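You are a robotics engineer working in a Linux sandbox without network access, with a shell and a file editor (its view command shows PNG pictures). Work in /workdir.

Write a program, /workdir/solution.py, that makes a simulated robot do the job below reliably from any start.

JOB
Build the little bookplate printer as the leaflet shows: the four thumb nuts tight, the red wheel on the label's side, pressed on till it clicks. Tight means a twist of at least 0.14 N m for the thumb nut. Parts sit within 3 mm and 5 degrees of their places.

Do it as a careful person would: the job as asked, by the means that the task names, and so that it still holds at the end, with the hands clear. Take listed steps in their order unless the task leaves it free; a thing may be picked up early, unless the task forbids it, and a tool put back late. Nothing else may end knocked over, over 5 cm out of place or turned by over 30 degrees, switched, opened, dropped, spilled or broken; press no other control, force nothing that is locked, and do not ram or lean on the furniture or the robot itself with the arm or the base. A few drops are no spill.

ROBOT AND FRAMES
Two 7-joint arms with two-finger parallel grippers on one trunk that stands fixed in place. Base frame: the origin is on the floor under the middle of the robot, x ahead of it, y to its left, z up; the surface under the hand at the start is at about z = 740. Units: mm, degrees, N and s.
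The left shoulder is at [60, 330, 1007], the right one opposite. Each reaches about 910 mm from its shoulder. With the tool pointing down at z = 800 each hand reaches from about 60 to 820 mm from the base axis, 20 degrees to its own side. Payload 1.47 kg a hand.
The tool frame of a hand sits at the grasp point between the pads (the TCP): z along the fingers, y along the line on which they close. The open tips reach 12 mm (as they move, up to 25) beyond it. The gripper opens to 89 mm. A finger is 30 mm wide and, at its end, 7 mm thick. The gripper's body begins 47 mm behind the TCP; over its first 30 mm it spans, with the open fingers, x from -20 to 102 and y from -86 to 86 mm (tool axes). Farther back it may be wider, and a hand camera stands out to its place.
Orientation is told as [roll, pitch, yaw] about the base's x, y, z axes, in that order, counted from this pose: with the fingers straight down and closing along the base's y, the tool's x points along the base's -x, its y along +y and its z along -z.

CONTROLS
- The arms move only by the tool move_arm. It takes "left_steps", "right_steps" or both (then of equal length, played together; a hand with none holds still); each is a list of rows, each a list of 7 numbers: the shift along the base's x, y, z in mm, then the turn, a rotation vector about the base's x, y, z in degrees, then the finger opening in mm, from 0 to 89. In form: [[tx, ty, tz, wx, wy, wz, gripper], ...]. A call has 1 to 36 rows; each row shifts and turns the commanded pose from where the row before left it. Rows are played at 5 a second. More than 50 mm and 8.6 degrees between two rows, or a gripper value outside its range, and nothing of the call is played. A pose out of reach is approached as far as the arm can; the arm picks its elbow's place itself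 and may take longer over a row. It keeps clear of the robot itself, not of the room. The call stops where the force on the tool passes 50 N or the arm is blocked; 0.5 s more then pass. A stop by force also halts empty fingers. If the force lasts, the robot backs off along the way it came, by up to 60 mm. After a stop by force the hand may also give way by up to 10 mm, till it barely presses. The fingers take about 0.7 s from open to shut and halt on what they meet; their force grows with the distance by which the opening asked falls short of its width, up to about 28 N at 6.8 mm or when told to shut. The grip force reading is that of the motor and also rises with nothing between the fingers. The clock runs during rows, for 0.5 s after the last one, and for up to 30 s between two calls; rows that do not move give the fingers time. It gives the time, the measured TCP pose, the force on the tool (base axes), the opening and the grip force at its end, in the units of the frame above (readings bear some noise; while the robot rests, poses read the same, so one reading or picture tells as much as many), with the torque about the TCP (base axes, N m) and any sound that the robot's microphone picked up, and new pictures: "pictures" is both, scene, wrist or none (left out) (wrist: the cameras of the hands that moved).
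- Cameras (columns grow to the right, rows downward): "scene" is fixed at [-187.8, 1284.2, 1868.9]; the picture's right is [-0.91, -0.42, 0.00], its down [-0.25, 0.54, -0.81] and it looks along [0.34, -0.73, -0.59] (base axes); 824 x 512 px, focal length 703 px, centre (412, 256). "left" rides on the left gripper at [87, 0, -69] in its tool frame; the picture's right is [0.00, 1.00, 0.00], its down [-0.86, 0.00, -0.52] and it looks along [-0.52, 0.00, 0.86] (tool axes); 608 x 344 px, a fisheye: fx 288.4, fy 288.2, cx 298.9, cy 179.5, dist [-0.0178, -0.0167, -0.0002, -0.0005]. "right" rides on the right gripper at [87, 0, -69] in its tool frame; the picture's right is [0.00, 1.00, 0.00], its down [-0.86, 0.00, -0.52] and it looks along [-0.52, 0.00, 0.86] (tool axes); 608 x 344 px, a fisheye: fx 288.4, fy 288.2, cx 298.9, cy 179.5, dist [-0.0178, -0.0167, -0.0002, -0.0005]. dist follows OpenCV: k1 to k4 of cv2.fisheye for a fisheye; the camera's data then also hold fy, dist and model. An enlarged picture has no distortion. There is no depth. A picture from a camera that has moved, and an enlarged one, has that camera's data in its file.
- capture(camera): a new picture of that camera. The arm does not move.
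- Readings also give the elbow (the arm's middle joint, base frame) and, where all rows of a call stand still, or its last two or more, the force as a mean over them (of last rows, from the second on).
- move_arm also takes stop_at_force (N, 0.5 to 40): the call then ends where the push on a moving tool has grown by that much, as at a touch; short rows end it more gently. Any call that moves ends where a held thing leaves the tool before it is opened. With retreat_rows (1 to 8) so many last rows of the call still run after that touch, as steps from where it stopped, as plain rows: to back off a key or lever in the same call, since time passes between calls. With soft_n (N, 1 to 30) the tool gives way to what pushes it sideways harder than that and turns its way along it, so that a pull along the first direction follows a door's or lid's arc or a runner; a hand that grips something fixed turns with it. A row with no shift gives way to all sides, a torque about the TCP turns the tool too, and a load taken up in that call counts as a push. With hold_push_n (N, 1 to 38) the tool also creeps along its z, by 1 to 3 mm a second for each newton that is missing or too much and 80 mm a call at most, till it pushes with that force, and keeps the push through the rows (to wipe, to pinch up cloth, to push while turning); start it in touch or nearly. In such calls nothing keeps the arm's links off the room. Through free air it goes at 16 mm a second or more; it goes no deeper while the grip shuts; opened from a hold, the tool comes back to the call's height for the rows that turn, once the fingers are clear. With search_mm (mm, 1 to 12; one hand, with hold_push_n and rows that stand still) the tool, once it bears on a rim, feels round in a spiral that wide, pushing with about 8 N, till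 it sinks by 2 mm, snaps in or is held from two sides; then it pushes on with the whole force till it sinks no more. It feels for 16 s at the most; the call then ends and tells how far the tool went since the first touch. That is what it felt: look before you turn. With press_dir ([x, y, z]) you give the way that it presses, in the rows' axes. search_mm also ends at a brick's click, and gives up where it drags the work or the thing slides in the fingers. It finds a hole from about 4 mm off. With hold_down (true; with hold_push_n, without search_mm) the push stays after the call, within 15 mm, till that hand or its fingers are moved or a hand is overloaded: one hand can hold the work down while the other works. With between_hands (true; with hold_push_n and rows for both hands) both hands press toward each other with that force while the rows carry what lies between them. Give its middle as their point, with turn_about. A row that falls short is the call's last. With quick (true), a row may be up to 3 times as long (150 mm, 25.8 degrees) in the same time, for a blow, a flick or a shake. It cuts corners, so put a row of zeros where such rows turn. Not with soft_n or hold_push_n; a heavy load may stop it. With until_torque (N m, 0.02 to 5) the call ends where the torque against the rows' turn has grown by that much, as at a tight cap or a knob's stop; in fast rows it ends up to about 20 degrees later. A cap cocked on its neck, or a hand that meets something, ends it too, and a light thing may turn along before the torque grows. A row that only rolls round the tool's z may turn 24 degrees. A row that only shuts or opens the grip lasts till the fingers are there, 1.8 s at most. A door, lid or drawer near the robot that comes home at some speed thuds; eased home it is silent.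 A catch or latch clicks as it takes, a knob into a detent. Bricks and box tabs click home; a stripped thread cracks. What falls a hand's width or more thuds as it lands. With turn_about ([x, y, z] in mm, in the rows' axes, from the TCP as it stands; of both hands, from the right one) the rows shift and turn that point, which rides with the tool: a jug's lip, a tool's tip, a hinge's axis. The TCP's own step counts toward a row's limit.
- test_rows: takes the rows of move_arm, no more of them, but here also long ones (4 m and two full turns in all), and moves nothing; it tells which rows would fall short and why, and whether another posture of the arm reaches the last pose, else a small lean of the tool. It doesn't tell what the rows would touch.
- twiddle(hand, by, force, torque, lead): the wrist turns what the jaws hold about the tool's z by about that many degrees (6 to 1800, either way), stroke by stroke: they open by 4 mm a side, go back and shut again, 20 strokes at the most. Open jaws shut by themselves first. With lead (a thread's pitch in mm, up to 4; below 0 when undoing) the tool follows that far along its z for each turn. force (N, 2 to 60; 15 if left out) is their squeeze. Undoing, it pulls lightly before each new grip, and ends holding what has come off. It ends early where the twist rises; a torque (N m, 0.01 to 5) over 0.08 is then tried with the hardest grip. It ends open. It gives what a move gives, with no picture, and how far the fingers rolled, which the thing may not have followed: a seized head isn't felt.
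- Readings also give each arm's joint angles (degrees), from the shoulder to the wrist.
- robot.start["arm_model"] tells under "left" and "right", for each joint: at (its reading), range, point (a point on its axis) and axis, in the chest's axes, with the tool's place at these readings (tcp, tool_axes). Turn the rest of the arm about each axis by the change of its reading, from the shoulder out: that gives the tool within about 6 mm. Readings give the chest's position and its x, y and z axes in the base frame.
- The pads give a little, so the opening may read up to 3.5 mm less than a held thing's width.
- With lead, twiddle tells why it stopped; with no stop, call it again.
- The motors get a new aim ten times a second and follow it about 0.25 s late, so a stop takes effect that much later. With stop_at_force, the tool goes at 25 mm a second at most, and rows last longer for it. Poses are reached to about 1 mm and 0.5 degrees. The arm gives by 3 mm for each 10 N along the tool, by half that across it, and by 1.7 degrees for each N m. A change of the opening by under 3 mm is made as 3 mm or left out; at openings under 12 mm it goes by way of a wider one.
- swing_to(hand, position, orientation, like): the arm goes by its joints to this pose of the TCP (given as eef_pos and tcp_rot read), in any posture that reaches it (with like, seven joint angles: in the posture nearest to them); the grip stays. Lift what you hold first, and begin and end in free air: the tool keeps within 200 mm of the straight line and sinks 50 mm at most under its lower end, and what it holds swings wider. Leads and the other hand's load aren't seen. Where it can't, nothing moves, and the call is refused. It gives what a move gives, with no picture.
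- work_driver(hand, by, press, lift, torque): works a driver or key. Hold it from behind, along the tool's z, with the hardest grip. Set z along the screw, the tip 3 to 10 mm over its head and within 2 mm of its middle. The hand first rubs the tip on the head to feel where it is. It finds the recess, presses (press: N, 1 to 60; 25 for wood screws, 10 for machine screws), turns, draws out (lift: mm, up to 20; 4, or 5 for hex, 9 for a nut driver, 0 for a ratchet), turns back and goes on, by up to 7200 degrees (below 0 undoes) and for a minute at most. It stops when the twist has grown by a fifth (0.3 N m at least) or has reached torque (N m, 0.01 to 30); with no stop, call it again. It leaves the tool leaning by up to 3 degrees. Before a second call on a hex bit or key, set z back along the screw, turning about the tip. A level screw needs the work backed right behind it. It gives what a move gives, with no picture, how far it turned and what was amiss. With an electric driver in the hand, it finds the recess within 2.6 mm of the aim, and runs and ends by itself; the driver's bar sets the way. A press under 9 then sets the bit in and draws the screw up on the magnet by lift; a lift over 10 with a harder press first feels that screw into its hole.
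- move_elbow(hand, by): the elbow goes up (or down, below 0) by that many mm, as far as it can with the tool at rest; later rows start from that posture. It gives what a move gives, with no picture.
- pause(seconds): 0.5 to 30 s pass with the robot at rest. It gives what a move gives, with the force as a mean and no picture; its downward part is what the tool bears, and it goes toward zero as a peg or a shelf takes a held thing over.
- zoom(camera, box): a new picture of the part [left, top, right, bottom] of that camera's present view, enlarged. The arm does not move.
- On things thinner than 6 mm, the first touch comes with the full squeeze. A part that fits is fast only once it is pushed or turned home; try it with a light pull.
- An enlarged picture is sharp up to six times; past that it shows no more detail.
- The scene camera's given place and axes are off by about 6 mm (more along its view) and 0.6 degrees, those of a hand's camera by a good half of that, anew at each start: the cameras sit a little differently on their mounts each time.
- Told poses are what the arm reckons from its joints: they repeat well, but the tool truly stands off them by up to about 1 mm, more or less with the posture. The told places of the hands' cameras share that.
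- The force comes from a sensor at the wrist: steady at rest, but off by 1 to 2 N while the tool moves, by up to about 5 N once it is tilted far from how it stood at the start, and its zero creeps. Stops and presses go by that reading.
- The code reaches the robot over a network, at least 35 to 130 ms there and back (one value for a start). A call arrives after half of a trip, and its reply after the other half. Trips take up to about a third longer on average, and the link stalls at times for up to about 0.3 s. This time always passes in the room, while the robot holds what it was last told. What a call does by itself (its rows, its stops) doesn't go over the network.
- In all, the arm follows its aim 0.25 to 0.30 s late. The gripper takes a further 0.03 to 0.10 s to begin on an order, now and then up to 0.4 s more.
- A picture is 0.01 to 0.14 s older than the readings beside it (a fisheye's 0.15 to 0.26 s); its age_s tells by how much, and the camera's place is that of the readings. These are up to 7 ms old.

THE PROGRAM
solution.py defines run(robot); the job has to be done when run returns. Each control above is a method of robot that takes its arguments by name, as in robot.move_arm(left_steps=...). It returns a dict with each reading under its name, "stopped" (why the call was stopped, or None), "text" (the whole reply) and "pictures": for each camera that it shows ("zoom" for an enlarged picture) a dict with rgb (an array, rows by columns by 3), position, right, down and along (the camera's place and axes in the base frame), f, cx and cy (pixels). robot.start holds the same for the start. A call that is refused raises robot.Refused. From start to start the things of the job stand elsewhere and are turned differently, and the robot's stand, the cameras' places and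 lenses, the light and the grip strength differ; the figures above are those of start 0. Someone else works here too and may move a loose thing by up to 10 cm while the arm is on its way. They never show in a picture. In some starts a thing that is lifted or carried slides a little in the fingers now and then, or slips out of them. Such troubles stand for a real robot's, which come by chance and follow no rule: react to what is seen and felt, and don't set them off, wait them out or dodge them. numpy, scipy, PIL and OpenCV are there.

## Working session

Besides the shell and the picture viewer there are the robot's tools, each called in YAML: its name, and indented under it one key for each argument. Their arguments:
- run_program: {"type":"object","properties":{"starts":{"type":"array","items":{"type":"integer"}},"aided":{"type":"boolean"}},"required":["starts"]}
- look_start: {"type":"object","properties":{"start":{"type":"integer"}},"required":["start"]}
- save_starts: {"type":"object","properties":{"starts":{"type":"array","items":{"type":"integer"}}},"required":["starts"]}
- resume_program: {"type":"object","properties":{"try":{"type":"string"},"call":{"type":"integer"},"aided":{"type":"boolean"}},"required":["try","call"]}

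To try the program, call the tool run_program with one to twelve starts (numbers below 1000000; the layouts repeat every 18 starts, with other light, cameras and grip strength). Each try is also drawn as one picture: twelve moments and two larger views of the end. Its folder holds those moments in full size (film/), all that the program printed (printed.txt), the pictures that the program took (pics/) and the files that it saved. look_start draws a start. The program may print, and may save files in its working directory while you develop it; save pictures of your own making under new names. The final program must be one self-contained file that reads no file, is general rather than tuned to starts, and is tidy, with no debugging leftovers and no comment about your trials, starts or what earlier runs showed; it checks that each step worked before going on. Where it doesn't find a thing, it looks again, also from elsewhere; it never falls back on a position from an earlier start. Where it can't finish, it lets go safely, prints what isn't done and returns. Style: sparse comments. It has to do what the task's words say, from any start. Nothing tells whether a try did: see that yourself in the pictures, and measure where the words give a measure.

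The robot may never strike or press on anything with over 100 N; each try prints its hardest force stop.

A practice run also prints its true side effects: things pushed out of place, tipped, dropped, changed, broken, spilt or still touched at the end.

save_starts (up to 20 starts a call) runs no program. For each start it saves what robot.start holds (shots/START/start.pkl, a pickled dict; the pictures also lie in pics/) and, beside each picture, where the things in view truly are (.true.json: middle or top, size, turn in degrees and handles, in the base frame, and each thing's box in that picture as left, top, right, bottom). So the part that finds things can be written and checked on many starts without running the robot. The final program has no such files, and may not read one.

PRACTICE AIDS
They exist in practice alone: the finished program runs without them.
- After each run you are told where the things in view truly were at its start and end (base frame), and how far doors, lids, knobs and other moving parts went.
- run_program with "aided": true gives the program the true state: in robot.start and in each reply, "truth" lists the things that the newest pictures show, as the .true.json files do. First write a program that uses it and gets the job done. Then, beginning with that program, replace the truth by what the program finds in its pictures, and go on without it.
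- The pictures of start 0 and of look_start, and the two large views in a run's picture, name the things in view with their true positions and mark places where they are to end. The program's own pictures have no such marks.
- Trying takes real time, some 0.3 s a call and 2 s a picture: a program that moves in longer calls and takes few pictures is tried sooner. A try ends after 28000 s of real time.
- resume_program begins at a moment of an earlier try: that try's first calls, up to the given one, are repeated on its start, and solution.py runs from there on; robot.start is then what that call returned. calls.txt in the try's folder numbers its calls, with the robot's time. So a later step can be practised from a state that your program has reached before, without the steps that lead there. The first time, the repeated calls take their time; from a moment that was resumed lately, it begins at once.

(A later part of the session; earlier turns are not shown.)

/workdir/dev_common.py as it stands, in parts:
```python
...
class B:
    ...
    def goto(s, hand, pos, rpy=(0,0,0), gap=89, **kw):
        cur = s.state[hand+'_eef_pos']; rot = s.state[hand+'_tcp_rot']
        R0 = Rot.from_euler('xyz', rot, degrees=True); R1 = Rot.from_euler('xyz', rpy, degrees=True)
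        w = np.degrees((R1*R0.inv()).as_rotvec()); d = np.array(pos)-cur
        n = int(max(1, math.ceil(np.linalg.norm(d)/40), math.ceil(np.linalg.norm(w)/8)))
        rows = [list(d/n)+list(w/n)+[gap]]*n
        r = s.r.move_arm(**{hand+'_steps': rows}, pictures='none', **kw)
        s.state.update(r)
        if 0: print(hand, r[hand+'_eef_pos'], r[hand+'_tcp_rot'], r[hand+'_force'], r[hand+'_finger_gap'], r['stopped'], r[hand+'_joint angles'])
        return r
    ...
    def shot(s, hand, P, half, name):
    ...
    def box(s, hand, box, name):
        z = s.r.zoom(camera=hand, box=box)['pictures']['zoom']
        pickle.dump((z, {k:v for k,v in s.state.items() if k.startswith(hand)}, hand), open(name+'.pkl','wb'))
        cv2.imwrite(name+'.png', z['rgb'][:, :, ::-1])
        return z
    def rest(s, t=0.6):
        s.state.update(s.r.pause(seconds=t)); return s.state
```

View /workdir/tmp/a.png

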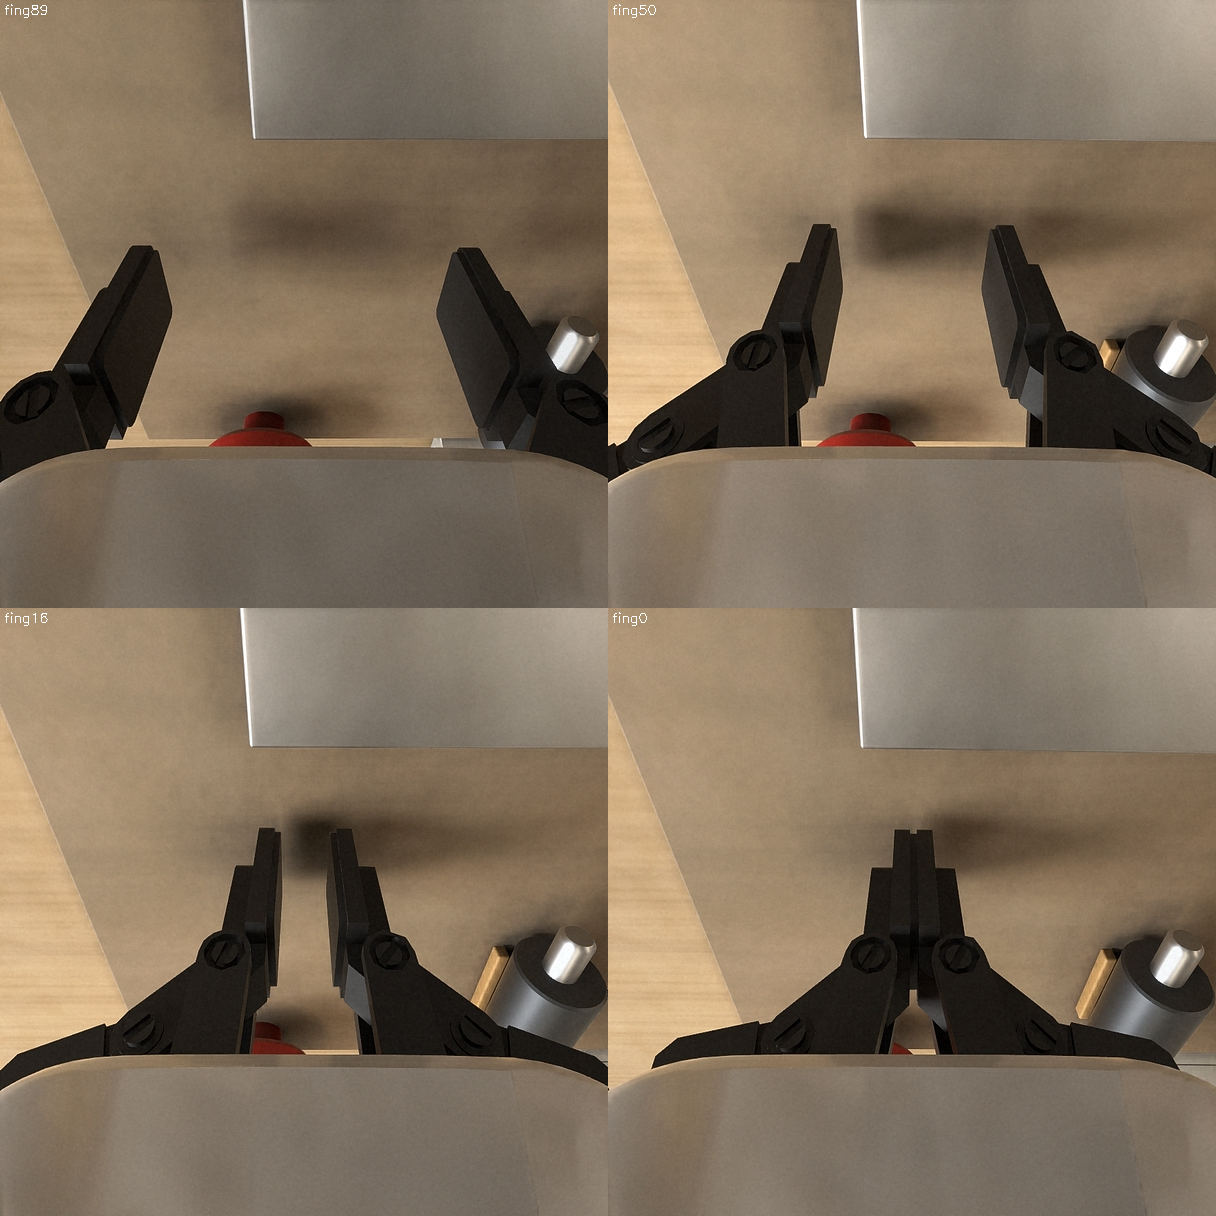

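View /workdir/tmp/b.png

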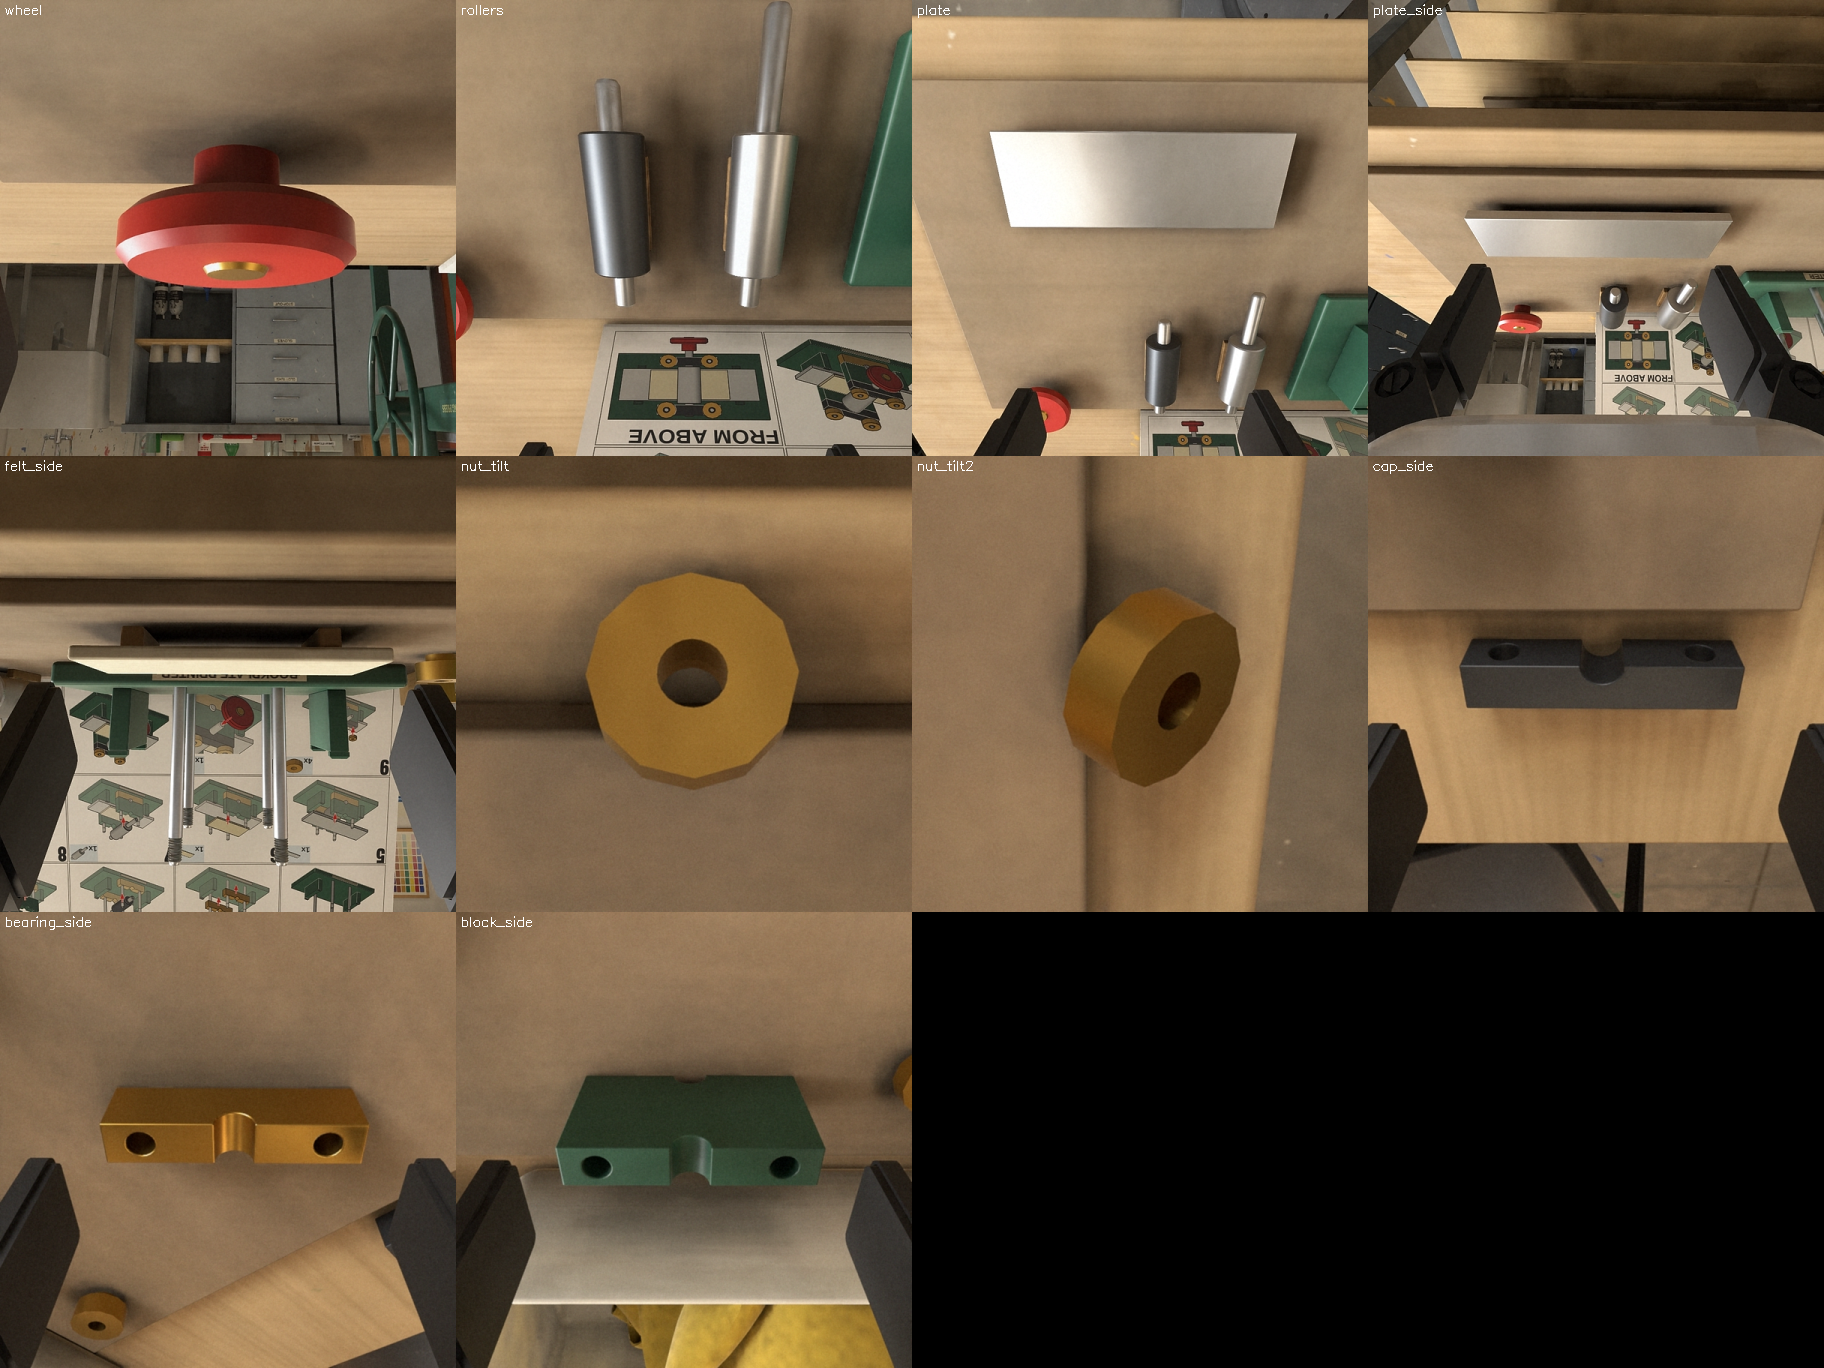

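```bash
cd /workdir && cat dev_common.py > solution.py; cat >> solution.py <<'EOF'
def run(robot):
    b = B(robot)
    tr = robot.start['truth']; things = tr['things'] if isinstance(tr, dict) else tr
    bx, by, _ = [t for t in things if t['name']=='printer base'][0]['centre']
    for H, O, s in (('left','right',1), ('right','left',-1)):
        b.goto(O, [350,-s*400,1050], [0,0,-s*30])
        b.goto(H, [bx-170,by+s*250,900], [0,0,s*20])
        for g in (89, 40, 16):
            b.goto(H, [bx-170,by+s*250,900], [0,0,s*20], gap=g); b.rest(1)
            b.box(H, [140,180,460,344], f'{H}_f{g}')
            if g==89:
                b.box(H, [120,205,240,325], f'{H}_fa'); b.box(H, [360,205,480,325], f'{H}_fb')
        k=0
        for yaw, dx, dy, z, pitch in ((0,-40,0,900,0),(0,-110,0,880,-25),(45,-20,0,920,0),(90,-20,-20,900,0),(90,0,40,940,0),(135,-20,0,960,0),(200,-80,0,960,0),(270,-20,20,900,0)):
            cur = b.state[H+'_tcp_rot'][2]
            P=[bx+dx, by+s*dy, z]
            b.goto(H, [P[0],P[1],max(z,950)], [0,pitch,s*yaw]); b.goto(H, P, [0,pitch,s*yaw]); b.rest()
            b.shot(H, [bx,by,800], 150, f'{H}_b{k}'); k+=1
            print(H, b.state[H+'_eef_pos'], b.state[H+'_tcp_rot'], b.state[H+'_joint angles'])
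        b.goto(H, [bx-60,by,980], [0,0,s*180]); b.goto(H, [bx-60,by,980], [0,0,s*90])
        if H=='right':
            for d in (0,0,0.2,0.2,0.2,0.2,-0.2,-0.2,-0.2,0.5,0.5,-0.5,-0.5,1,-1):
                r=robot.move_arm(right_steps=[[d,0,0,0,0,0,89]],pictures='none'); print(d, r['right_eef_pos'], r['right_tcp_rot'])
EOF
```

```text
(no output)
```

run_program:
  starts: [0,3,4]
  aided: true

```text
start 0: the program ran to its end; ended at 120 s after 109 calls; force stops 0; side effects: none; picture: runs/007_start0/film.png
truly, at the start (base frame, mm): printer base middle [535.0, -60.0, 805.0], turned -90.0 degrees; lower bearing middle [535.0, 78.0, 760.0], turned -171.0 degrees; lower bearing middle [446.0, 288.0, 760.0], turned -40.0 degrees; side block middle [585.0, 245.0, 772.0], turned -90.0 degrees; side block middle [383.0, 89.0, 772.0], turned 55.0 degrees; bearing cap middle [398.0, 392.0, 748.0], turned -1.0 degrees; bearing cap middle [504.0, 150.0, 757.0], turned -45.0 degrees; short roller middle [550.0, -300.0, 767.0], turned -90.0 degrees; long roller middle [537.0, -225.0, 767.0], turned -90.0 degrees; bed plate middle [395.0, -320.0, 761.0], turned -90.0 degrees; felt pad middle [388.0, -60.0, 759.0], turned -90.0 degrees; thumb nut middle [441.0, 48.0, 755.0], turned -90.0 degrees; thumb nut middle [353.0, 168.0, 755.0], turned -169.0 degrees; thumb nut middle [332.0, 295.0, 750.0], turned -38.0 degrees; thumb nut middle [575.0, 338.0, 755.0], turned 65.0 degrees; hand wheel middle [600.0, -422.0, 763.0], turned 67.0 degrees
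truly, at the end (base frame, mm): printer base middle [535.0, -60.0, 805.0], turned -90.0 degrees; lower bearing middle [535.0, 78.0, 760.0], turned -171.0 degrees; lower bearing middle [446.0, 288.0, 760.0], turned -40.0 degrees; side block middle [585.0, 245.0, 772.0], turned -90.0 degrees; side block middle [383.0, 89.0, 772.0], turned 55.0 degrees; bearing cap middle [398.0, 392.0, 748.0], turned -1.0 degrees; bearing cap middle [504.0, 150.0, 757.0], turned -45.0 degrees; short roller middle [550.0, -300.0, 767.0], turned -90.0 degrees; long roller middle [537.0, -225.0, 767.0], turned -90.0 degrees; bed plate middle [395.0, -320.0, 761.0], turned -90.0 degrees; felt pad middle [388.0, -60.0, 759.0], turned -90.0 degrees; thumb nut middle [441.0, 48.0, 755.0], turned -90.0 degrees; thumb nut middle [353.0, 168.0, 755.0], turned -169.0 degrees; thumb nut middle [332.0, 295.0, 750.0], turned -38.0 degrees; thumb nut middle [575.0, 338.0, 755.0], turned 65.0 degrees; hand wheel middle [600.0, -422.0, 763.0], turned 67.0 degrees
left [493.9, -59.6, 899.6] [0.0, -0.3, -0.1] [53.4, 25.5, -13.6, 95.1, 6.5, 60.0, -142.3]
left [425.1, -59.7, 879.9] [0.0, -25.0, -0.2] [67.9, 10.7, -16.7, 125.2, -31.5, 32.6, -103.3]
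left [515.3, -59.6, 919.7] [0.0, -0.1, 45.0] [54.5, 28.2, -17.6, 88.1, 9.0, 65.1, -100.0]
left [515.0, -79.6, 899.7] [0.0, 0.0, 89.9] [60.2, 33.0, -23.9, 85.5, 14.2, 64.5, -56.5]
left [535.2, -20.3, 940.7] [0.0, 0.0, 89.9] [56.5, 26.5, -25.3, 88.6, 12.0, 67.6, -61.1]
left [515.4, -60.0, 960.0] [0.1, 0.1, 134.9] [65.0, 29.1, -32.3, 83.4, 16.0, 71.9, -14.1]
left [455.1, -60.3, 960.5] [-0.1, -0.1, -160.1] [83.5, 22.7, -46.3, 96.1, 17.5, 68.8, 52.9]
left [515.1, -40.2, 900.4] [0.2, 0.1, -90.0] [80.3, 37.2, -53.4, 92.4, 31.7, 66.6, 109.7]
right [495.8, -59.4, 900.7] [0.1, 0.0, -0.3] [152.5, -26.6, -113.3, 112.1, -28.3, 59.8, -128.0]
right [425.5, -60.6, 879.5] [-0.1, -24.8, 0.0] [98.9, -8.2, -59.0, 142.6, -48.5, 30.5, -100.8]
right [514.4, -61.0, 921.0] [0.2, -0.1, -45.1] [82.9, 23.7, -59.4, 107.3, 23.1, 61.9, -120.4]
right [515.4, -40.3, 899.9] [-0.2, 0.3, -90.1] [86.3, 32.7, -64.1, 105.0, 33.3, 63.7, -79.9]
right [535.8, -100.8, 940.9] [0.1, -0.1, -90.0] [84.7, 28.0, -69.2, 104.8, 28.2, 67.1, -83.8]
right [515.7, -60.2, 960.2] [0.2, 0.0, -135.2] [93.4, 33.9, -77.6, 101.8, 34.5, 73.2, -37.8]
right [454.5, -60.3, 959.6] [0.1, 0.1, 160.2] [111.8, 45.5, -97.2, 112.5, 46.0, 79.2, 20.6]
right [514.7, -80.2, 900.4] [-0.2, 0.2, 90.1] [95.6, 60.0, -91.2, 107.2, 60.7, 82.2, 79.9]
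0 [475.2, -59.4, 981.0] [0.3, 0.2, -90.2]
0 [475.2, -59.4, 981.0] [0.3, 0.2, -90.2]
0.2 [475.2, -59.4, 981.0] [0.3, 0.2, -90.2]
0.2 [475.2, -59.4, 981.0] [0.3, 0.2, -90.2]
0.2 [475.6, -59.3, 981.0] [0.3, 0.2, -90.1]
0.2 [475.6, -59.6, 980.9] [0.3, 0.2, -90.2]
-0.2 [475.6, -59.6, 980.9] [0.3, 0.2, -90.2]
-0.2 [475.6, -59.6, 980.9] [0.3, 0.2, -90.2]
-0.2 [475.6, -59.6, 980.9] [0.3, 0.2, -90.2]
0.5 [475.6, -59.6, 980.9] [0.3, 0.2, -90.2]
0.5 [476.4, -59.1, 981.1] [0.3, 0.2, -90.2]
-0.5 [475.9, -59.6, 980.9] [0.3, 0.1, -90.2]
-0.5 [475.6, -59.9, 980.9] [0.3, 0.2, -90.2]
1 [476.4, -59.2, 981.1] [0.3, 0.2, -90.2]
-1 [475.5, -59.9, 981.0] [0.3, 0.1, -90.2]

start 3: the program ran to its end; ended at 119 s after 109 calls; force stops 0; side effects: none; picture: runs/007_start3/film.png
truly, at the start (base frame, mm): printer base middle [485.0, -10.0, 805.0], turned -90.0 degrees; lower bearing middle [335.0, 155.0, 760.0], turned -176.0 degrees; lower bearing middle [410.0, 418.0, 760.0], turned 160.0 degrees; side block middle [511.0, 371.0, 772.0], turned 16.0 degrees; side block middle [296.0, 247.0, 772.0], turned 94.0 degrees; bearing cap middle [413.0, 272.0, 757.0], turned -49.0 degrees; bearing cap middle [546.0, 255.0, 757.0], turned 80.0 degrees; short roller middle [500.0, -250.0, 767.0], turned -90.0 degrees; long roller middle [487.0, -175.0, 767.0], turned -90.0 degrees; bed plate middle [345.0, -270.0, 761.0], turned -90.0 degrees; felt pad middle [338.0, -10.0, 759.0], turned -90.0 degrees; thumb nut middle [406.0, 340.0, 755.0], turned -13.0 degrees; thumb nut middle [481.0, 221.0, 755.0], turned 127.0 degrees; thumb nut middle [303.0, 399.0, 755.0], turned 27.0 degrees; thumb nut middle [356.0, 113.0, 755.0], turned 38.0 degrees; hand wheel middle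 [505.0, -375.0, 763.0], turned -112.0 degrees
truly, at the end (base frame, mm): printer base middle [485.0, -10.0, 805.0], turned -90.0 degrees; lower bearing middle [335.0, 155.0, 760.0], turned -176.0 degrees; lower bearing middle [410.0, 418.0, 760.0], turned 160.0 degrees; side block middle [511.0, 371.0, 772.0], turned 16.0 degrees; side block middle [296.0, 247.0, 772.0], turned 94.0 degrees; bearing cap middle [413.0, 272.0, 757.0], turned -49.0 degrees; bearing cap middle [546.0, 255.0, 757.0], turned 80.0 degrees; short roller middle [500.0, -250.0, 767.0], turned -90.0 degrees; long roller middle [487.0, -175.0, 767.0], turned -90.0 degrees; bed plate middle [345.0, -270.0, 761.0], turned -90.0 degrees; felt pad middle [338.0, -10.0, 759.0], turned -90.0 degrees; thumb nut middle [406.0, 340.0, 755.0], turned -13.0 degrees; thumb nut middle [481.0, 221.0, 755.0], turned 127.0 degrees; thumb nut middle [303.0, 399.0, 755.0], turned 27.0 degrees; thumb nut middle [356.0, 113.0, 755.0], turned 38.0 degrees; hand wheel middle [505.0, -375.0, 763.0], turned -112.0 degrees
left [444.7, -10.9, 899.4] [0.0, 0.0, 0.0] [67.3, 13.9, -27.5, 113.0, 7.7, 54.9, -143.9]
left [374.4, -10.3, 879.7] [0.4, -24.8, -0.4] [74.1, -1.3, -21.4, 138.8, -39.0, 33.1, -96.4]
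left [465.8, -9.6, 920.3] [0.1, -0.2, 44.9] [65.5, 15.4, -27.9, 107.4, 8.1, 59.2, -100.8]
left [465.6, -29.3, 899.9] [0.0, 0.0, 90.0] [70.2, 20.1, -32.1, 105.9, 12.5, 57.5, -57.0]
left [484.4, 29.7, 940.4] [0.0, 0.0, 90.0] [67.0, 12.9, -34.4, 108.0, 8.2, 61.5, -60.6]
left [464.9, -9.7, 960.3] [0.0, 0.1, 134.7] [75.4, 14.3, -39.0, 103.9, 9.9, 65.1, -12.2]
left [404.5, -9.7, 960.5] [-0.1, -0.1, -160.1] [84.3, 4.2, -40.7, 114.3, 3.1, 62.7, 62.2]
left [465.1, 10.7, 899.4] [0.1, 0.0, -90.2] [83.5, 18.7, -49.3, 112.3, 16.9, 56.4, 116.0]
right [445.7, -10.3, 900.7] [0.4, 0.0, -0.2] [41.9, 9.8, -2.4, 116.4, 0.8, 53.5, -140.9]
right [374.0, -10.0, 879.7] [-0.2, -24.8, -0.2] [44.5, -4.2, 6.2, 142.3, -37.8, 31.4, -98.1]
right [464.9, -10.1, 919.8] [-0.2, -0.1, -44.9] [37.7, 11.5, 0.7, 110.8, -0.3, 57.9, -96.6]
right [464.4, 10.2, 900.5] [-0.2, 0.3, -89.7] [40.9, 14.8, -1.1, 109.5, 0.8, 55.6, -50.9]
right [485.6, -49.7, 939.5] [-0.3, -0.2, -89.7] [36.4, 9.3, -3.2, 110.2, 0.6, 60.9, -57.4]
right [464.9, -9.9, 959.9] [0.1, -0.1, -135.0] [41.5, 9.2, -3.3, 106.9, 0.5, 63.9, -7.0]
right [405.2, -10.9, 959.7] [-0.3, 0.0, 160.0] [45.3, 0.4, -2.6, 117.8, 0.1, 61.6, 62.6]
right [465.2, -29.4, 900.2] [-0.1, -0.2, 90.2] [49.3, 10.8, -13.5, 115.5, 3.3, 53.8, 124.0]
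0 [424.3, -10.5, 980.5] [0.1, 0.0, -90.1]
0 [424.3, -10.5, 980.5] [0.1, 0.0, -90.1]
0.2 [424.3, -10.5, 980.5] [0.1, 0.0, -90.1]
0.2 [424.3, -10.5, 980.5] [0.1, 0.0, -90.1]
0.2 [424.3, -10.5, 980.5] [0.1, 0.0, -90.1]
0.2 [425.5, -10.2, 980.4] [0.1, 0.1, -90.1]
-0.2 [425.4, -10.2, 980.3] [0.1, 0.0, -90.1]
-0.2 [424.5, -10.2, 980.2] [0.1, 0.1, -90.1]
-0.2 [424.5, -10.2, 980.3] [0.1, 0.0, -90.1]
0.5 [425.3, -10.0, 980.5] [0.1, 0.0, -90.1]
0.5 [425.3, -9.9, 980.5] [0.1, 0.0, -90.1]
-0.5 [425.3, -9.9, 980.5] [0.1, 0.0, -90.1]
-0.5 [424.3, -10.3, 980.2] [0.1, 0.0, -90.1]
1 [425.3, -10.0, 980.5] [0.1, 0.1, -90.1]
-1 [424.3, -10.4, 980.3] [0.1, 0.0, -90.1]

start 4: the program ran to its end; ended at 116 s after 109 calls; force stops 0; side effects: none; picture: runs/007_start4/film.png
truly, at the start (base frame, mm): printer base middle [480.0, 73.0, 805.0], turned -90.0 degrees; lower bearing middle [531.0, 258.0, 760.0], turned -90.0 degrees; lower bearing middle [401.0, 379.0, 760.0], turned -90.0 degrees; side block middle [323.0, 341.0, 772.0], turned 47.0 degrees; side block middle [418.0, 267.0, 772.0], turned 2.0 degrees; bearing cap middle [317.0, 252.0, 757.0], turned -142.0 degrees; bearing cap middle [457.0, 467.0, 757.0], turned -19.0 degrees; short roller middle [495.0, -167.0, 767.0], turned -90.0 degrees; long roller middle [482.0, -92.0, 767.0], turned -90.0 degrees; bed plate middle [340.0, -186.0, 761.0], turned -90.0 degrees; felt pad middle [333.0, 74.0, 759.0], turned -90.0 degrees; thumb nut middle [536.0, 410.0, 755.0], turned 135.0 degrees; thumb nut middle [277.0, 483.0, 750.0], turned -30.0 degrees; thumb nut middle [349.0, 494.0, 755.0], turned -60.0 degrees; thumb nut middle [414.0, 214.0, 755.0], turned 34.0 degrees; hand wheel middle [536.0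, -267.0, 763.0], turned 16.0 degrees
truly, at the end (base frame, mm): printer base middle [480.0, 73.0, 805.0], turned -90.0 degrees; lower bearing middle [531.0, 258.0, 760.0], turned -90.0 degrees; lower bearing middle [401.0, 379.0, 760.0], turned -90.0 degrees; side block middle [323.0, 341.0, 772.0], turned 47.0 degrees; side block middle [418.0, 267.0, 772.0], turned 2.0 degrees; bearing cap middle [317.0, 252.0, 757.0], turned -142.0 degrees; bearing cap middle [457.0, 467.0, 757.0], turned -19.0 degrees; short roller middle [495.0, -167.0, 767.0], turned -90.0 degrees; long roller middle [482.0, -92.0, 767.0], turned -90.0 degrees; bed plate middle [340.0, -186.0, 761.0], turned -90.0 degrees; felt pad middle [333.0, 74.0, 759.0], turned -90.0 degrees; thumb nut middle [536.0, 410.0, 755.0], turned 135.0 degrees; thumb nut middle [277.0, 483.0, 750.0], turned -30.0 degrees; thumb nut middle [349.0, 494.0, 755.0], turned -60.0 degrees; thumb nut middle [414.0, 214.0, 755.0], turned 34.0 degrees; hand wheel middle [536.0, -267.0, 763.0], turned 16.0 degrees
left [440.2, 72.1, 900.2] [0.2, -0.1, 0.0] [74.3, 3.5, -40.6, 125.4, 2.7, 52.0, -147.9]
left [369.9, 72.7, 879.8] [0.0, -24.8, -0.1] [70.4, -15.1, -26.4, 151.7, -48.1, 32.3, -97.0]
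left [459.6, 73.3, 920.0] [0.1, 0.0, 45.0] [68.1, 4.9, -36.1, 120.3, 3.4, 55.9, -104.8]
left [459.8, 54.1, 899.9] [-0.1, 0.0, 89.9] [73.2, 9.4, -40.0, 119.7, 7.5, 53.2, -61.0]
left [480.8, 113.3, 940.6] [-0.1, -0.1, 90.3] [69.3, 2.9, -42.6, 118.9, 2.2, 58.9, -64.1]
left [460.3, 72.8, 959.5] [0.2, 0.1, 134.7] [71.4, 2.1, -39.2, 116.4, 1.7, 62.0, -13.9]
left [399.9, 72.9, 960.5] [0.2, -0.4, -160.2] [75.0, -9.6, -36.4, 126.4, -5.9, 61.5, 61.6]
left [459.9, 93.4, 900.3] [0.3, 0.4, -89.9] [64.7, 4.4, -34.4, 124.3, 2.5, 52.1, 118.9]
right [439.9, 72.2, 899.8] [0.4, -0.2, 0.2] [34.1, 19.7, 14.0, 103.5, -5.4, 57.0, -129.9]
right [369.7, 73.2, 880.0] [0.0, -25.0, -0.1] [43.8, 7.5, 15.0, 127.9, -39.4, 37.9, -91.4]
right [460.4, 71.8, 920.1] [0.2, 0.0, -45.2] [34.4, 21.1, 12.5, 97.9, -5.1, 61.4, -86.3]
right [459.5, 92.6, 899.5] [-0.2, -0.1, -90.0] [40.3, 25.1, 7.5, 95.0, -3.5, 60.3, -41.1]
right [480.1, 32.7, 939.4] [0.2, 0.1, -90.0] [35.1, 17.5, 6.5, 99.4, -2.2, 63.1, -47.6]
right [459.8, 72.9, 960.1] [0.0, 0.0, -134.9] [42.5, 19.2, 3.2, 93.4, -1.1, 67.5, 0.8]
right [399.9, 72.6, 960.5] [-0.1, 0.1, 160.5] [50.7, 11.1, -0.9, 104.3, 0.1, 64.4, 69.3]
right [460.3, 52.8, 900.0] [-0.1, -0.2, 90.0] [55.0, 19.8, -12.8, 103.2, 5.2, 57.3, 130.2]
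0 [420.5, 72.2, 980.6] [-0.2, 0.2, -90.0]
0 [420.5, 72.2, 980.6] [-0.2, 0.2, -90.0]
0.2 [420.5, 72.2, 980.6] [-0.2, 0.2, -90.0]
0.2 [420.5, 72.2, 980.6] [-0.2, 0.2, -90.0]
0.2 [421.2, 72.3, 980.7] [-0.2, 0.2, -90.0]
0.2 [421.2, 72.4, 980.6] [-0.2, 0.2, -90.0]
-0.2 [421.2, 72.4, 980.6] [-0.2, 0.2, -90.0]
-0.2 [421.2, 72.4, 980.6] [-0.2, 0.2, -90.0]
-0.2 [420.3, 72.0, 980.5] [-0.2, 0.2, -90.0]
0.5 [421.2, 72.6, 980.8] [-0.2, 0.2, -90.0]
0.5 [421.1, 72.6, 980.8] [-0.2, 0.2, -90.0]
-0.5 [421.1, 72.6, 980.8] [-0.2, 0.2, -90.0]
-0.5 [420.3, 72.2, 980.6] [-0.1, 0.2, -90.0]
1 [421.1, 72.7, 980.5] [-0.2, 0.2, -90.0]
-1 [420.4, 72.0, 980.4] [-0.1, 0.2, -90.0]
```

```bash
cd /workdir && python3 -c "
import cv2,numpy as np
ims=[np.clip(255*(cv2.imread(f'runs/007_start0/{n}.png')/255.)**0.55,0,255).astype(np.uint8) for n in ('left_fa','left_f89','left_f16')]
cv2.imwrite('tmp/a.png',np.hstack(ims))
"
```

```text
(no output)
```

View /workdir/tmp/a.png

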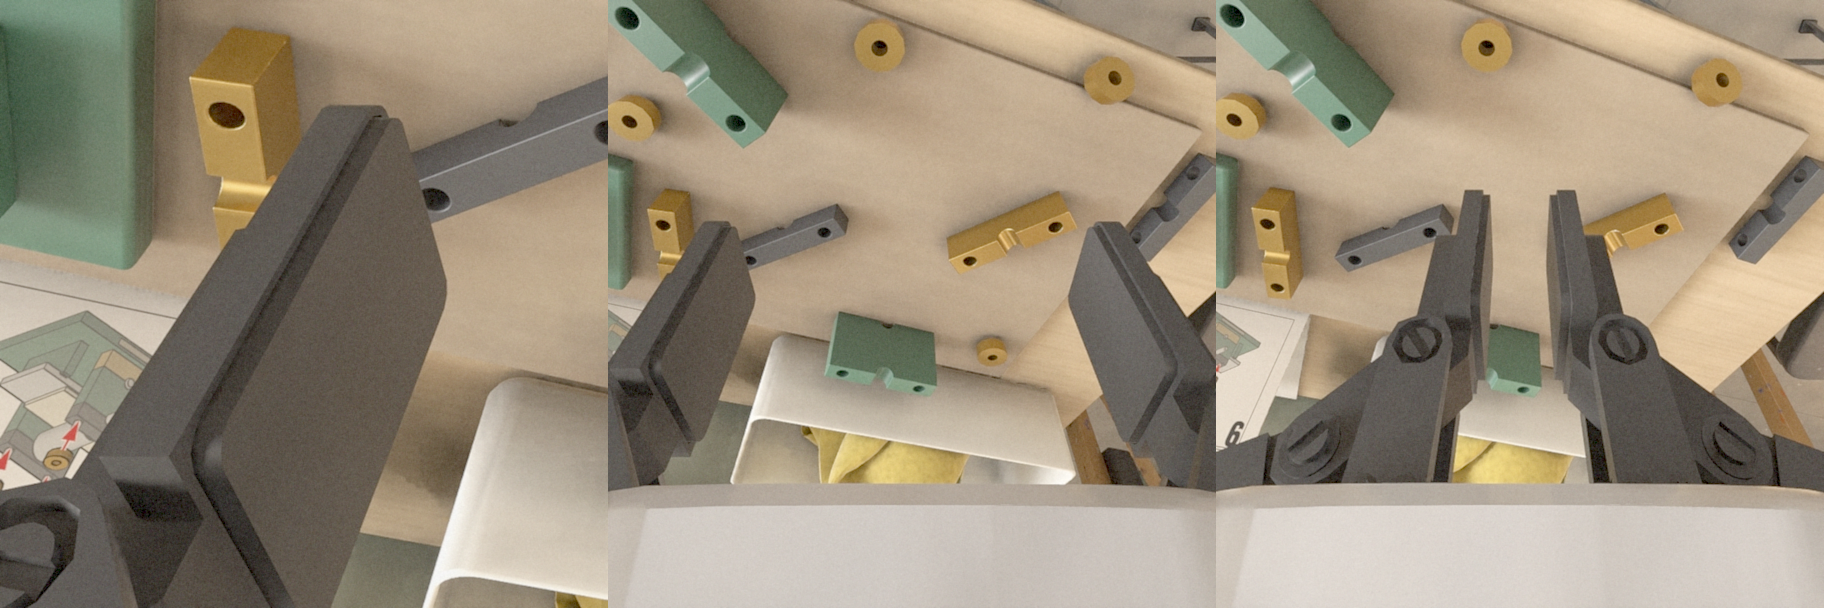

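```bash
mkdir -p /workdir/src && cd /workdir && cat > src/a_head.py <<'EOF'
"""Builds the little bookplate printer. Units: mm, degrees, N; poses are 4 x 4 matrices in the base frame."""
import itertools
import math

import cv2
import numpy as np
from scipy.spatial.transform import Rotation

X, Y, Z = np.eye(3)
DOWN = np.diag([-1.0, 1.0, -1.0])


def turn(axis, degrees):
    return Rotation.from_rotvec(np.radians(degrees) * np.asarray(axis, float)).as_matrix()


def rotvec(R):
    return np.degrees(Rotation.from_matrix(R).as_rotvec())


def pose(p=(0, 0, 0), R=np.eye(3)):
    T = np.eye(4)
    T[:3, :3], T[:3, 3] = R, p
    return T


def inv(T):
    return pose(-T[:3, :3].T @ T[:3, 3], T[:3, :3].T)


def apply(T, points):
    return np.asarray(points, float) @ T[:3, :3].T + T[:3, 3]


def shifted(T, d):
    return pose(T[:3, 3] + d, T[:3, :3])


def unit(v):
    return v / (np.linalg.norm(v, axis=-1, keepdims=True) + 1e-12)


def heading(v):
    return math.degrees(math.atan2(v[1], v[0]))


def angle(a, b):
    return math.degrees(math.acos(np.clip(unit(a) @ unit(b), -1, 1)))


def wrap(degrees):
    return (degrees + 180) % 360 - 180


def hand_pose(p, yaw, pitch=0.0):
    """Fingers down, the camera behind them seen along yaw; a pitch below 0 points the fingers ahead."""
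    return pose(p, turn(Z, yaw) @ turn(Y, pitch) @ DOWN)
EOF
cat > src/b_vision.py <<'EOF'


# ---------------------------------------------------------------- edge models and their fitting

class Shape:
    """Sampled edges (point, tangent, two face normals, tag), round sides, and the boxes that it fills."""

    def __init__(self):
        self.rows = np.zeros((0, 13))
        self.sides = []
        self.boxes = []

    def add(self, p, t, n1, n2, tag=0):
        cols = [np.broadcast_to(np.asarray(v, float), p.shape) for v in (p, t, n1, n2)]
        self.rows = np.vstack([self.rows, np.hstack(cols + [np.full((len(p), 1), tag)])])

    def line(self, a, b, n1, n2, step=2.0, tag=0):
        a, b = np.asarray(a, float), np.asarray(b, float)
        n = max(2, int(np.linalg.norm(b - a) / step))
        self.add(a + np.outer((np.arange(n) + 0.5) / n, b - a), unit(b - a), n1, n2, tag)

    def ring(self, centre, radius, face, n=24, solid=False, arc=(0, 360), u=None, tag=0):
        face = np.asarray(face, float)
        u = unit(np.cross(face, X if abs(face[0]) < 0.9 else Y)) if u is None else u
        a = np.radians(arc[0] + (arc[1] - arc[0]) * (np.arange(n) + 0.5) / n)
        out = np.outer(np.cos(a), u) + np.outer(np.sin(a), np.cross(face, u))
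        self.add(centre + radius * out, np.cross(face, out), face, out if solid else face, tag)

    def side(self, a, b, radius, step=2.0, tag=0):
        self.sides.append((np.asarray(a, float), np.asarray(b, float), radius, step, tag))

    def block(self, centre, size, step=2.0, margin=1.0, keep=lambda p: np.ones(len(p), bool)):
        centre, half = np.asarray(centre, float), np.asarray(size, float) / 2
        first = len(self.rows)
        for k in range(3):
            along, u, v = np.roll(np.eye(3), -k, 0)
            for su, sv in itertools.product((-1, 1), repeat=2):
                mid, reach = centre + (su * u + sv * v) * half, along * (half - margin)
                self.line(mid - reach, mid + reach, su * u, sv * v, step)
        new = self.rows[first:]
        self.rows = np.vstack([self.rows[:first], new[keep(new[:, :3])]])
        self.boxes.append((pose(centre), half))

    def seen_from(self, eye):
        """Points, tangents and tags of the edges that face the eye."""
        look = unit(eye - self.rows[:, :3])
        facing = np.maximum((look * self.rows[:, 6:9]).sum(1), (look * self.rows[:, 9:12]).sum(1))
        rows = [self.rows[facing > 0.1][:, [0, 1, 2, 3, 4, 5, 12]]]
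        for a, b, radius, step, tag in self.sides:
            axis, n = unit(b - a), max(2, int(np.linalg.norm(b - a) / step))
            out = eye - a - axis * ((eye - a) @ axis)
            c = radius / max(np.linalg.norm(out), 1e-6)
            if c < 0.8:
                for s in (-1, 1):
                    p = a + radius * (c * unit(out) + s * math.sqrt(1 - c * c) * np.cross(axis, unit(out)))
                    p = p + np.outer((np.arange(n) + 0.5) / n, b - a)
                    rows.append(np.hstack([p, np.tile(np.append(axis, tag), (n, 1))]))
        rows = np.vstack(rows)
        return rows[:, :3], rows[:, 3:6], rows[:, 6]

    def placed(self, T):
        return [(T @ B, half) for B, half in self.boxes]


def hidden(points, eye, boxes, grow=0.0):
    """Which points lie behind one of the boxes."""
    out = np.zeros(len(points), bool)
    for B, half in boxes:
        p, e = (points - B[:3, 3]) @ B[:3, :3], (eye - B[:3, 3]) @ B[:3, :3]
        d = e - p
        d[np.abs(d) < 1e-9] = 1e-9
        t0, t1 = (-half - grow - p) / d, (half + grow - p) / d
        enter, leave = np.minimum(t0, t1).max(1), np.maximum(t0, t1).min(1)
        out |= (enter < leave) & (leave > 0) & (enter < 1)
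    return out


class View:
    """An enlarged picture with its camera's pose and the boxes that stand in its way."""

    def __init__(self, picture, camera, blockers=()):
        self.rgb = np.ascontiguousarray(picture["rgb"])
        self.f, self.mid = picture["f"], np.array([picture["cx"], picture["cy"]]) - 0.5
        self.R, self.eye = camera[:3, :3], camera[:3, 3]
        self.blockers = list(blockers)
        log = np.log(cv2.GaussianBlur(self.rgb.astype(np.float32), (0, 0), 0.7) + 10)
        r, g, b = cv2.split(log)
        self.tones = cv2.merge([(r + g + b) / 3, 1.2 * (r - g), 0.7 * (g - b)])

    def project(self, points):
        c = (points - self.eye) @ self.R
        return self.f * c[..., :2] / np.maximum(c[..., 2:], 1.0) + self.mid

    def rays(self, uv):
        q = (np.asarray(uv, float) - self.mid) / self.f
        return np.concatenate([q, np.ones(q.shape[:-1] + (1,))], -1) @ self.R.T

    def on_plane(self, uv, z):
        d = self.rays(uv)
        return self.eye + d * ((z - self.eye[2]) / np.minimum(d[..., 2:], -1e-3))

    def inside(self, uv, margin=3):
        h, w = self.rgb.shape[:2]
        return (uv >= margin).all(-1) & (uv[..., 0] < w - margin) & (uv[..., 1] < h - margin)

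    def sample(self, image, uv):
        flat = uv.reshape(len(uv), -1, 2).astype(np.float32)
        out = cv2.remap(image, flat[..., 0], flat[..., 1], cv2.INTER_LINEAR, borderMode=cv2.BORDER_REPLICATE)
        return out.reshape(uv.shape[:-1] + image.shape[2:])

    def edges(self, shape, T, blockers=()):
        """Visible edge points in the room, their pixels, normals in the picture and tags."""
        p, t, tags = shape.seen_from(apply(inv(T), self.eye))
        p, t = apply(T, p), t @ T[:3, :3].T
        uv = self.project(p)
        ok = self.inside(uv) & ~hidden(p, self.eye, self.blockers, 0.5)
        ok &= ~hidden(p, self.eye, shape.placed(T) + list(blockers), -0.8)
        p, t, uv = p[ok], t[ok], uv[ok]
        along = unit(self.project(p + 0.1 * t) - uv)
        return p, uv, along[:, ::-1] * [-1, 1], tags[ok]

    def search(self, uv, normal, reach):
        """Offset along the normal and strength of the best edge near each pixel."""
        steps = np.arange(-math.ceil(reach) - 2, math.ceil(reach) + 3.0)
        along = normal[:, ::-1] * [-1, 1]
        grid = uv[:, None] + steps[:, None] * normal[:, None]
        profile = sum(self.sample(self.tones, grid + k * along[:, None]) for k in (-2, -1, 0, 1, 2)) / 5
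        slope = np.linalg.norm(profile[:, 2:] - profile[:, :-2], axis=2) / 2
        a, b, c = slope[:, :-2], slope[:, 1:-1], slope[:, 2:]
        at = steps[2:-2]
        merit = np.sqrt(np.minimum(b, 0.25)) * np.exp(-0.5 * (at / reach) ** 2) * ((b >= a) & (b > c))
        k, i = merit.argmax(1), np.arange(len(uv))
        a, b, c = a[i, k], b[i, k], c[i, k]
        offset = at[k] + np.clip(0.5 * (c - a) / np.maximum(2 * b - a - c, 1e-6), -0.5, 0.5)
        return offset, np.where(merit[i, k] > 0, b, 0.0)


def trust(strength):
    return np.clip((strength - 0.012) / 0.03, 0, 1)


def fit(pairs, T0, sigma, reaches=(8, 5, 3, 2, 2), blockers=(), start=None):
    """Fits a pose to the edges in (view, shape) pairs. sigma: how far it may shift along and turn about its own axes."""
    T = (T0 if start is None else start).copy()
    prior = np.diag(1 / np.maximum(np.asarray(sigma, float), 1e-3) ** 2)
    for reach in reaches:
        J, r, w = [], [], []
        for view, shape in pairs:
            p, uv, normal, _ = view.edges(shape, T, blockers)
            if len(p):
                offset, strength = view.search(uv, normal, reach)
                pull = np.stack([((view.project(p + 0.01 * a) - uv) * normal).sum(1) * 100 for a in T[:3, :3].T], 1)
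                J.append(np.hstack([pull, np.radians(np.cross(apply(inv(T), p), pull))]))
                r.append(offset)
                w.append(trust(strength))
        if not J:
            break
        J, r, w = np.vstack(J), np.concatenate(r), np.concatenate(w)
        D = inv(T0) @ T
        gone, step = np.append(D[:3, 3], rotvec(D[:3, :3])), np.zeros(6)
        for scale in (reach, 0.5 * reach, 0.35 * reach, 0.35 * reach):
            k = 0.3 * w / (1 + ((r - J @ step) / scale) ** 2) ** 2
            step = np.linalg.solve(J.T @ (k[:, None] * J) + prior, J.T @ (k * r) - prior @ gone)
        T = T @ pose(step[:3], turn(step[3:], 1))
    return T


def support(pairs, T, tag=None, blockers=(), tolerance=1.5):
    """The share of the visible model edges that the pictures show, and how many samples were in view."""
    hits = [np.zeros(0)]
    for view, shape in pairs:
        _, uv, normal, tags = view.edges(shape, T, blockers)
        if tag is not None:
            uv, normal = uv[tags == tag], normal[tags == tag]
        if len(uv):
            offset, strength = view.search(uv, normal, tolerance + 1)
            hits.append(trust(strength) * (np.abs(offset) < tolerance))
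    hits = np.concatenate(hits)
    return (float(hits.mean()) if len(hits) else 0.0), len(hits)
EOF
cat > dev_tools.py <<'EOF'
import pickle, glob, json, sys, os
def load_src(*names):
    g = {}
    for f in sorted(glob.glob('/workdir/src/*.py')):
        if not names or os.path.basename(f)[0] in names:
            exec(compile(open(f).read(), f, 'exec'), g)
    return g
import numpy as np, cv2
from scipy.spatial.transform import Rotation as Rot
def load_shot(path):
    z, st, hand = pickle.load(open(path,'rb'))
    T = np.eye(4); T[:3,:3] = Rot.from_euler('xyz', st[hand+'_tcp_rot'], degrees=True).as_matrix()@np.diag([-1,1,-1.]); T[:3,3]=st[hand+'_eef_pos']
    C = np.eye(4); C[:3,:3] = Rot.from_matrix(np.stack([z['right'],z['down'],z['along']],1)).as_matrix(); C[:3,3]=z['position']
    return z, T, C, st[hand+'_finger_gap']
def draw(view, items, gamma=0.7, scale=1):
    im = np.clip(255*(view.rgb[:,:,::-1]/255.)**gamma,0,255).astype(np.uint8).copy()
    if scale!=1: im=cv2.resize(im,None,fx=scale,fy=scale,interpolation=cv2.INTER_CUBIC)
    for shape,T in items:
        p,uv,n,tags = view.edges(shape,T)
        if not len(p): continue
        o,s = view.search(uv,n,2.5)
        for q,oo,ss in zip(uv,o,s):
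            q=(q+0.5)*scale-0.5
            cv2.circle(im,(int(q[0]*16),int(q[1]*16)),14,(0,255,0) if abs(oo)<1.5 and ss>0.027 else (0,0,255),-1,cv2.LINE_AA,4)
    return im
EOF
cat > tmp/cal1.py <<'EOF'
import sys; sys.path.insert(0,'/workdir')
from dev_tools import *
globals().update(load_src('a','b'))
np.set_printoptions(precision=2,suppress=True,linewidth=150)
def tip(g): return np.interp(g,[0,16,26,32,40,50,58,70,88.7],[24.3,25.2,25.1,24.7,24.0,22.7,21.0,18.4,12.3])
def finger(g, q=dict(xo=16,yo=7,zt=0,zr=-1,xr=-15,px=21,pz=-45)):
    s=Shape(); t=tip(g)
    for sg in (-1,1):
        y=sg*g/2
        s.line([q['xo'],y+sg*q['yo'],t-4],[q['xo'],y+sg*q['yo'],t-(14 if g>60 else 11)],X,X,0.7,1)
        s.line([q['xo']-1,y+sg*2.7,t+q['zt']-1],[q['xo']-1,y+sg*6.3,t+q['zt']-1],X,X,0.5,2)
        s.line([11,y,t+q['zr']],[-11,y,t+q['zr']],X,X,1,3)
        s.line([q['xr'],y,t-5],[q['xr'],y,t-30],X,X,1,4)
    s.line([q['px'],-20,q['pz']],[q['px'],20,q['pz']],X,X,1,5)
    return s
def base(q=dict(rx=30,ry=40)):
    s=Shape(); s.block([0,0,6],[210,116,12],4,4)
    for a in(-1,1):
        for b in(-1,1): s.side([a*q['rx'],b*q['ry'],16],[a*q['rx'],b*q['ry'],95],4); s.ring([a*q['rx'],b*q['ry'],112],3,Z,12)
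        s.block([a*76,0,31],[12,64,38],3,2)
    return s
if __name__=='__main__':
    ims=[]
    for n in ('left_fa','left_f89','left_f40'):
        z,T,C,g=load_shot(f'/workdir/runs/007_start0/{n}.pkl')
        v=View(z,inv(T)@C); print((inv(T)@C)[:3])
        ims.append(draw(v,[(finger(g),np.eye(4))]))
    for n in ('left_b0','left_b1','left_b3'):
        z,T,C,g=load_shot(f'/workdir/runs/007_start0/{n}.pkl')
        v=View(z,C); T0=pose([535,-60,749],turn(Z,-90)); b=base()
        T1=fit([(v,b)],T0,[5,5,5,1,1,1],(12,12,8,5,3,2)); print(T1[:3,3],rotvec(T1[:3,:3]@T0[:3,:3].T))
        ims.append(draw(v,[(b,T1)]))
    cv2.imwrite('/workdir/tmp/a.png',np.vstack([np.hstack(ims[:3]),np.hstack(ims[3:])]))
EOF
python3 tmp/cal1.py
```

```text
[[  0.    -0.86  -0.52  85.56]
 [  1.     0.     0.     0.09]
 [  0.    -0.52   0.86 -69.15]]
[[  0.    -0.86  -0.52  85.56]
 [  1.     0.     0.     0.09]
 [  0.    -0.52   0.86 -69.15]]
[[  0.    -0.86  -0.52  85.6 ]
 [  1.     0.    -0.    -0.4 ]
 [  0.    -0.52   0.86 -69.25]]
[534.74 -58.8  751.74] [ 0.26 -2.42  0.03]
[533.89 -58.82 750.  ] [-0.04 -0.52 -0.26]
[534.68 -64.78 747.67] [-0.45 -1.46  0.3 ]
```

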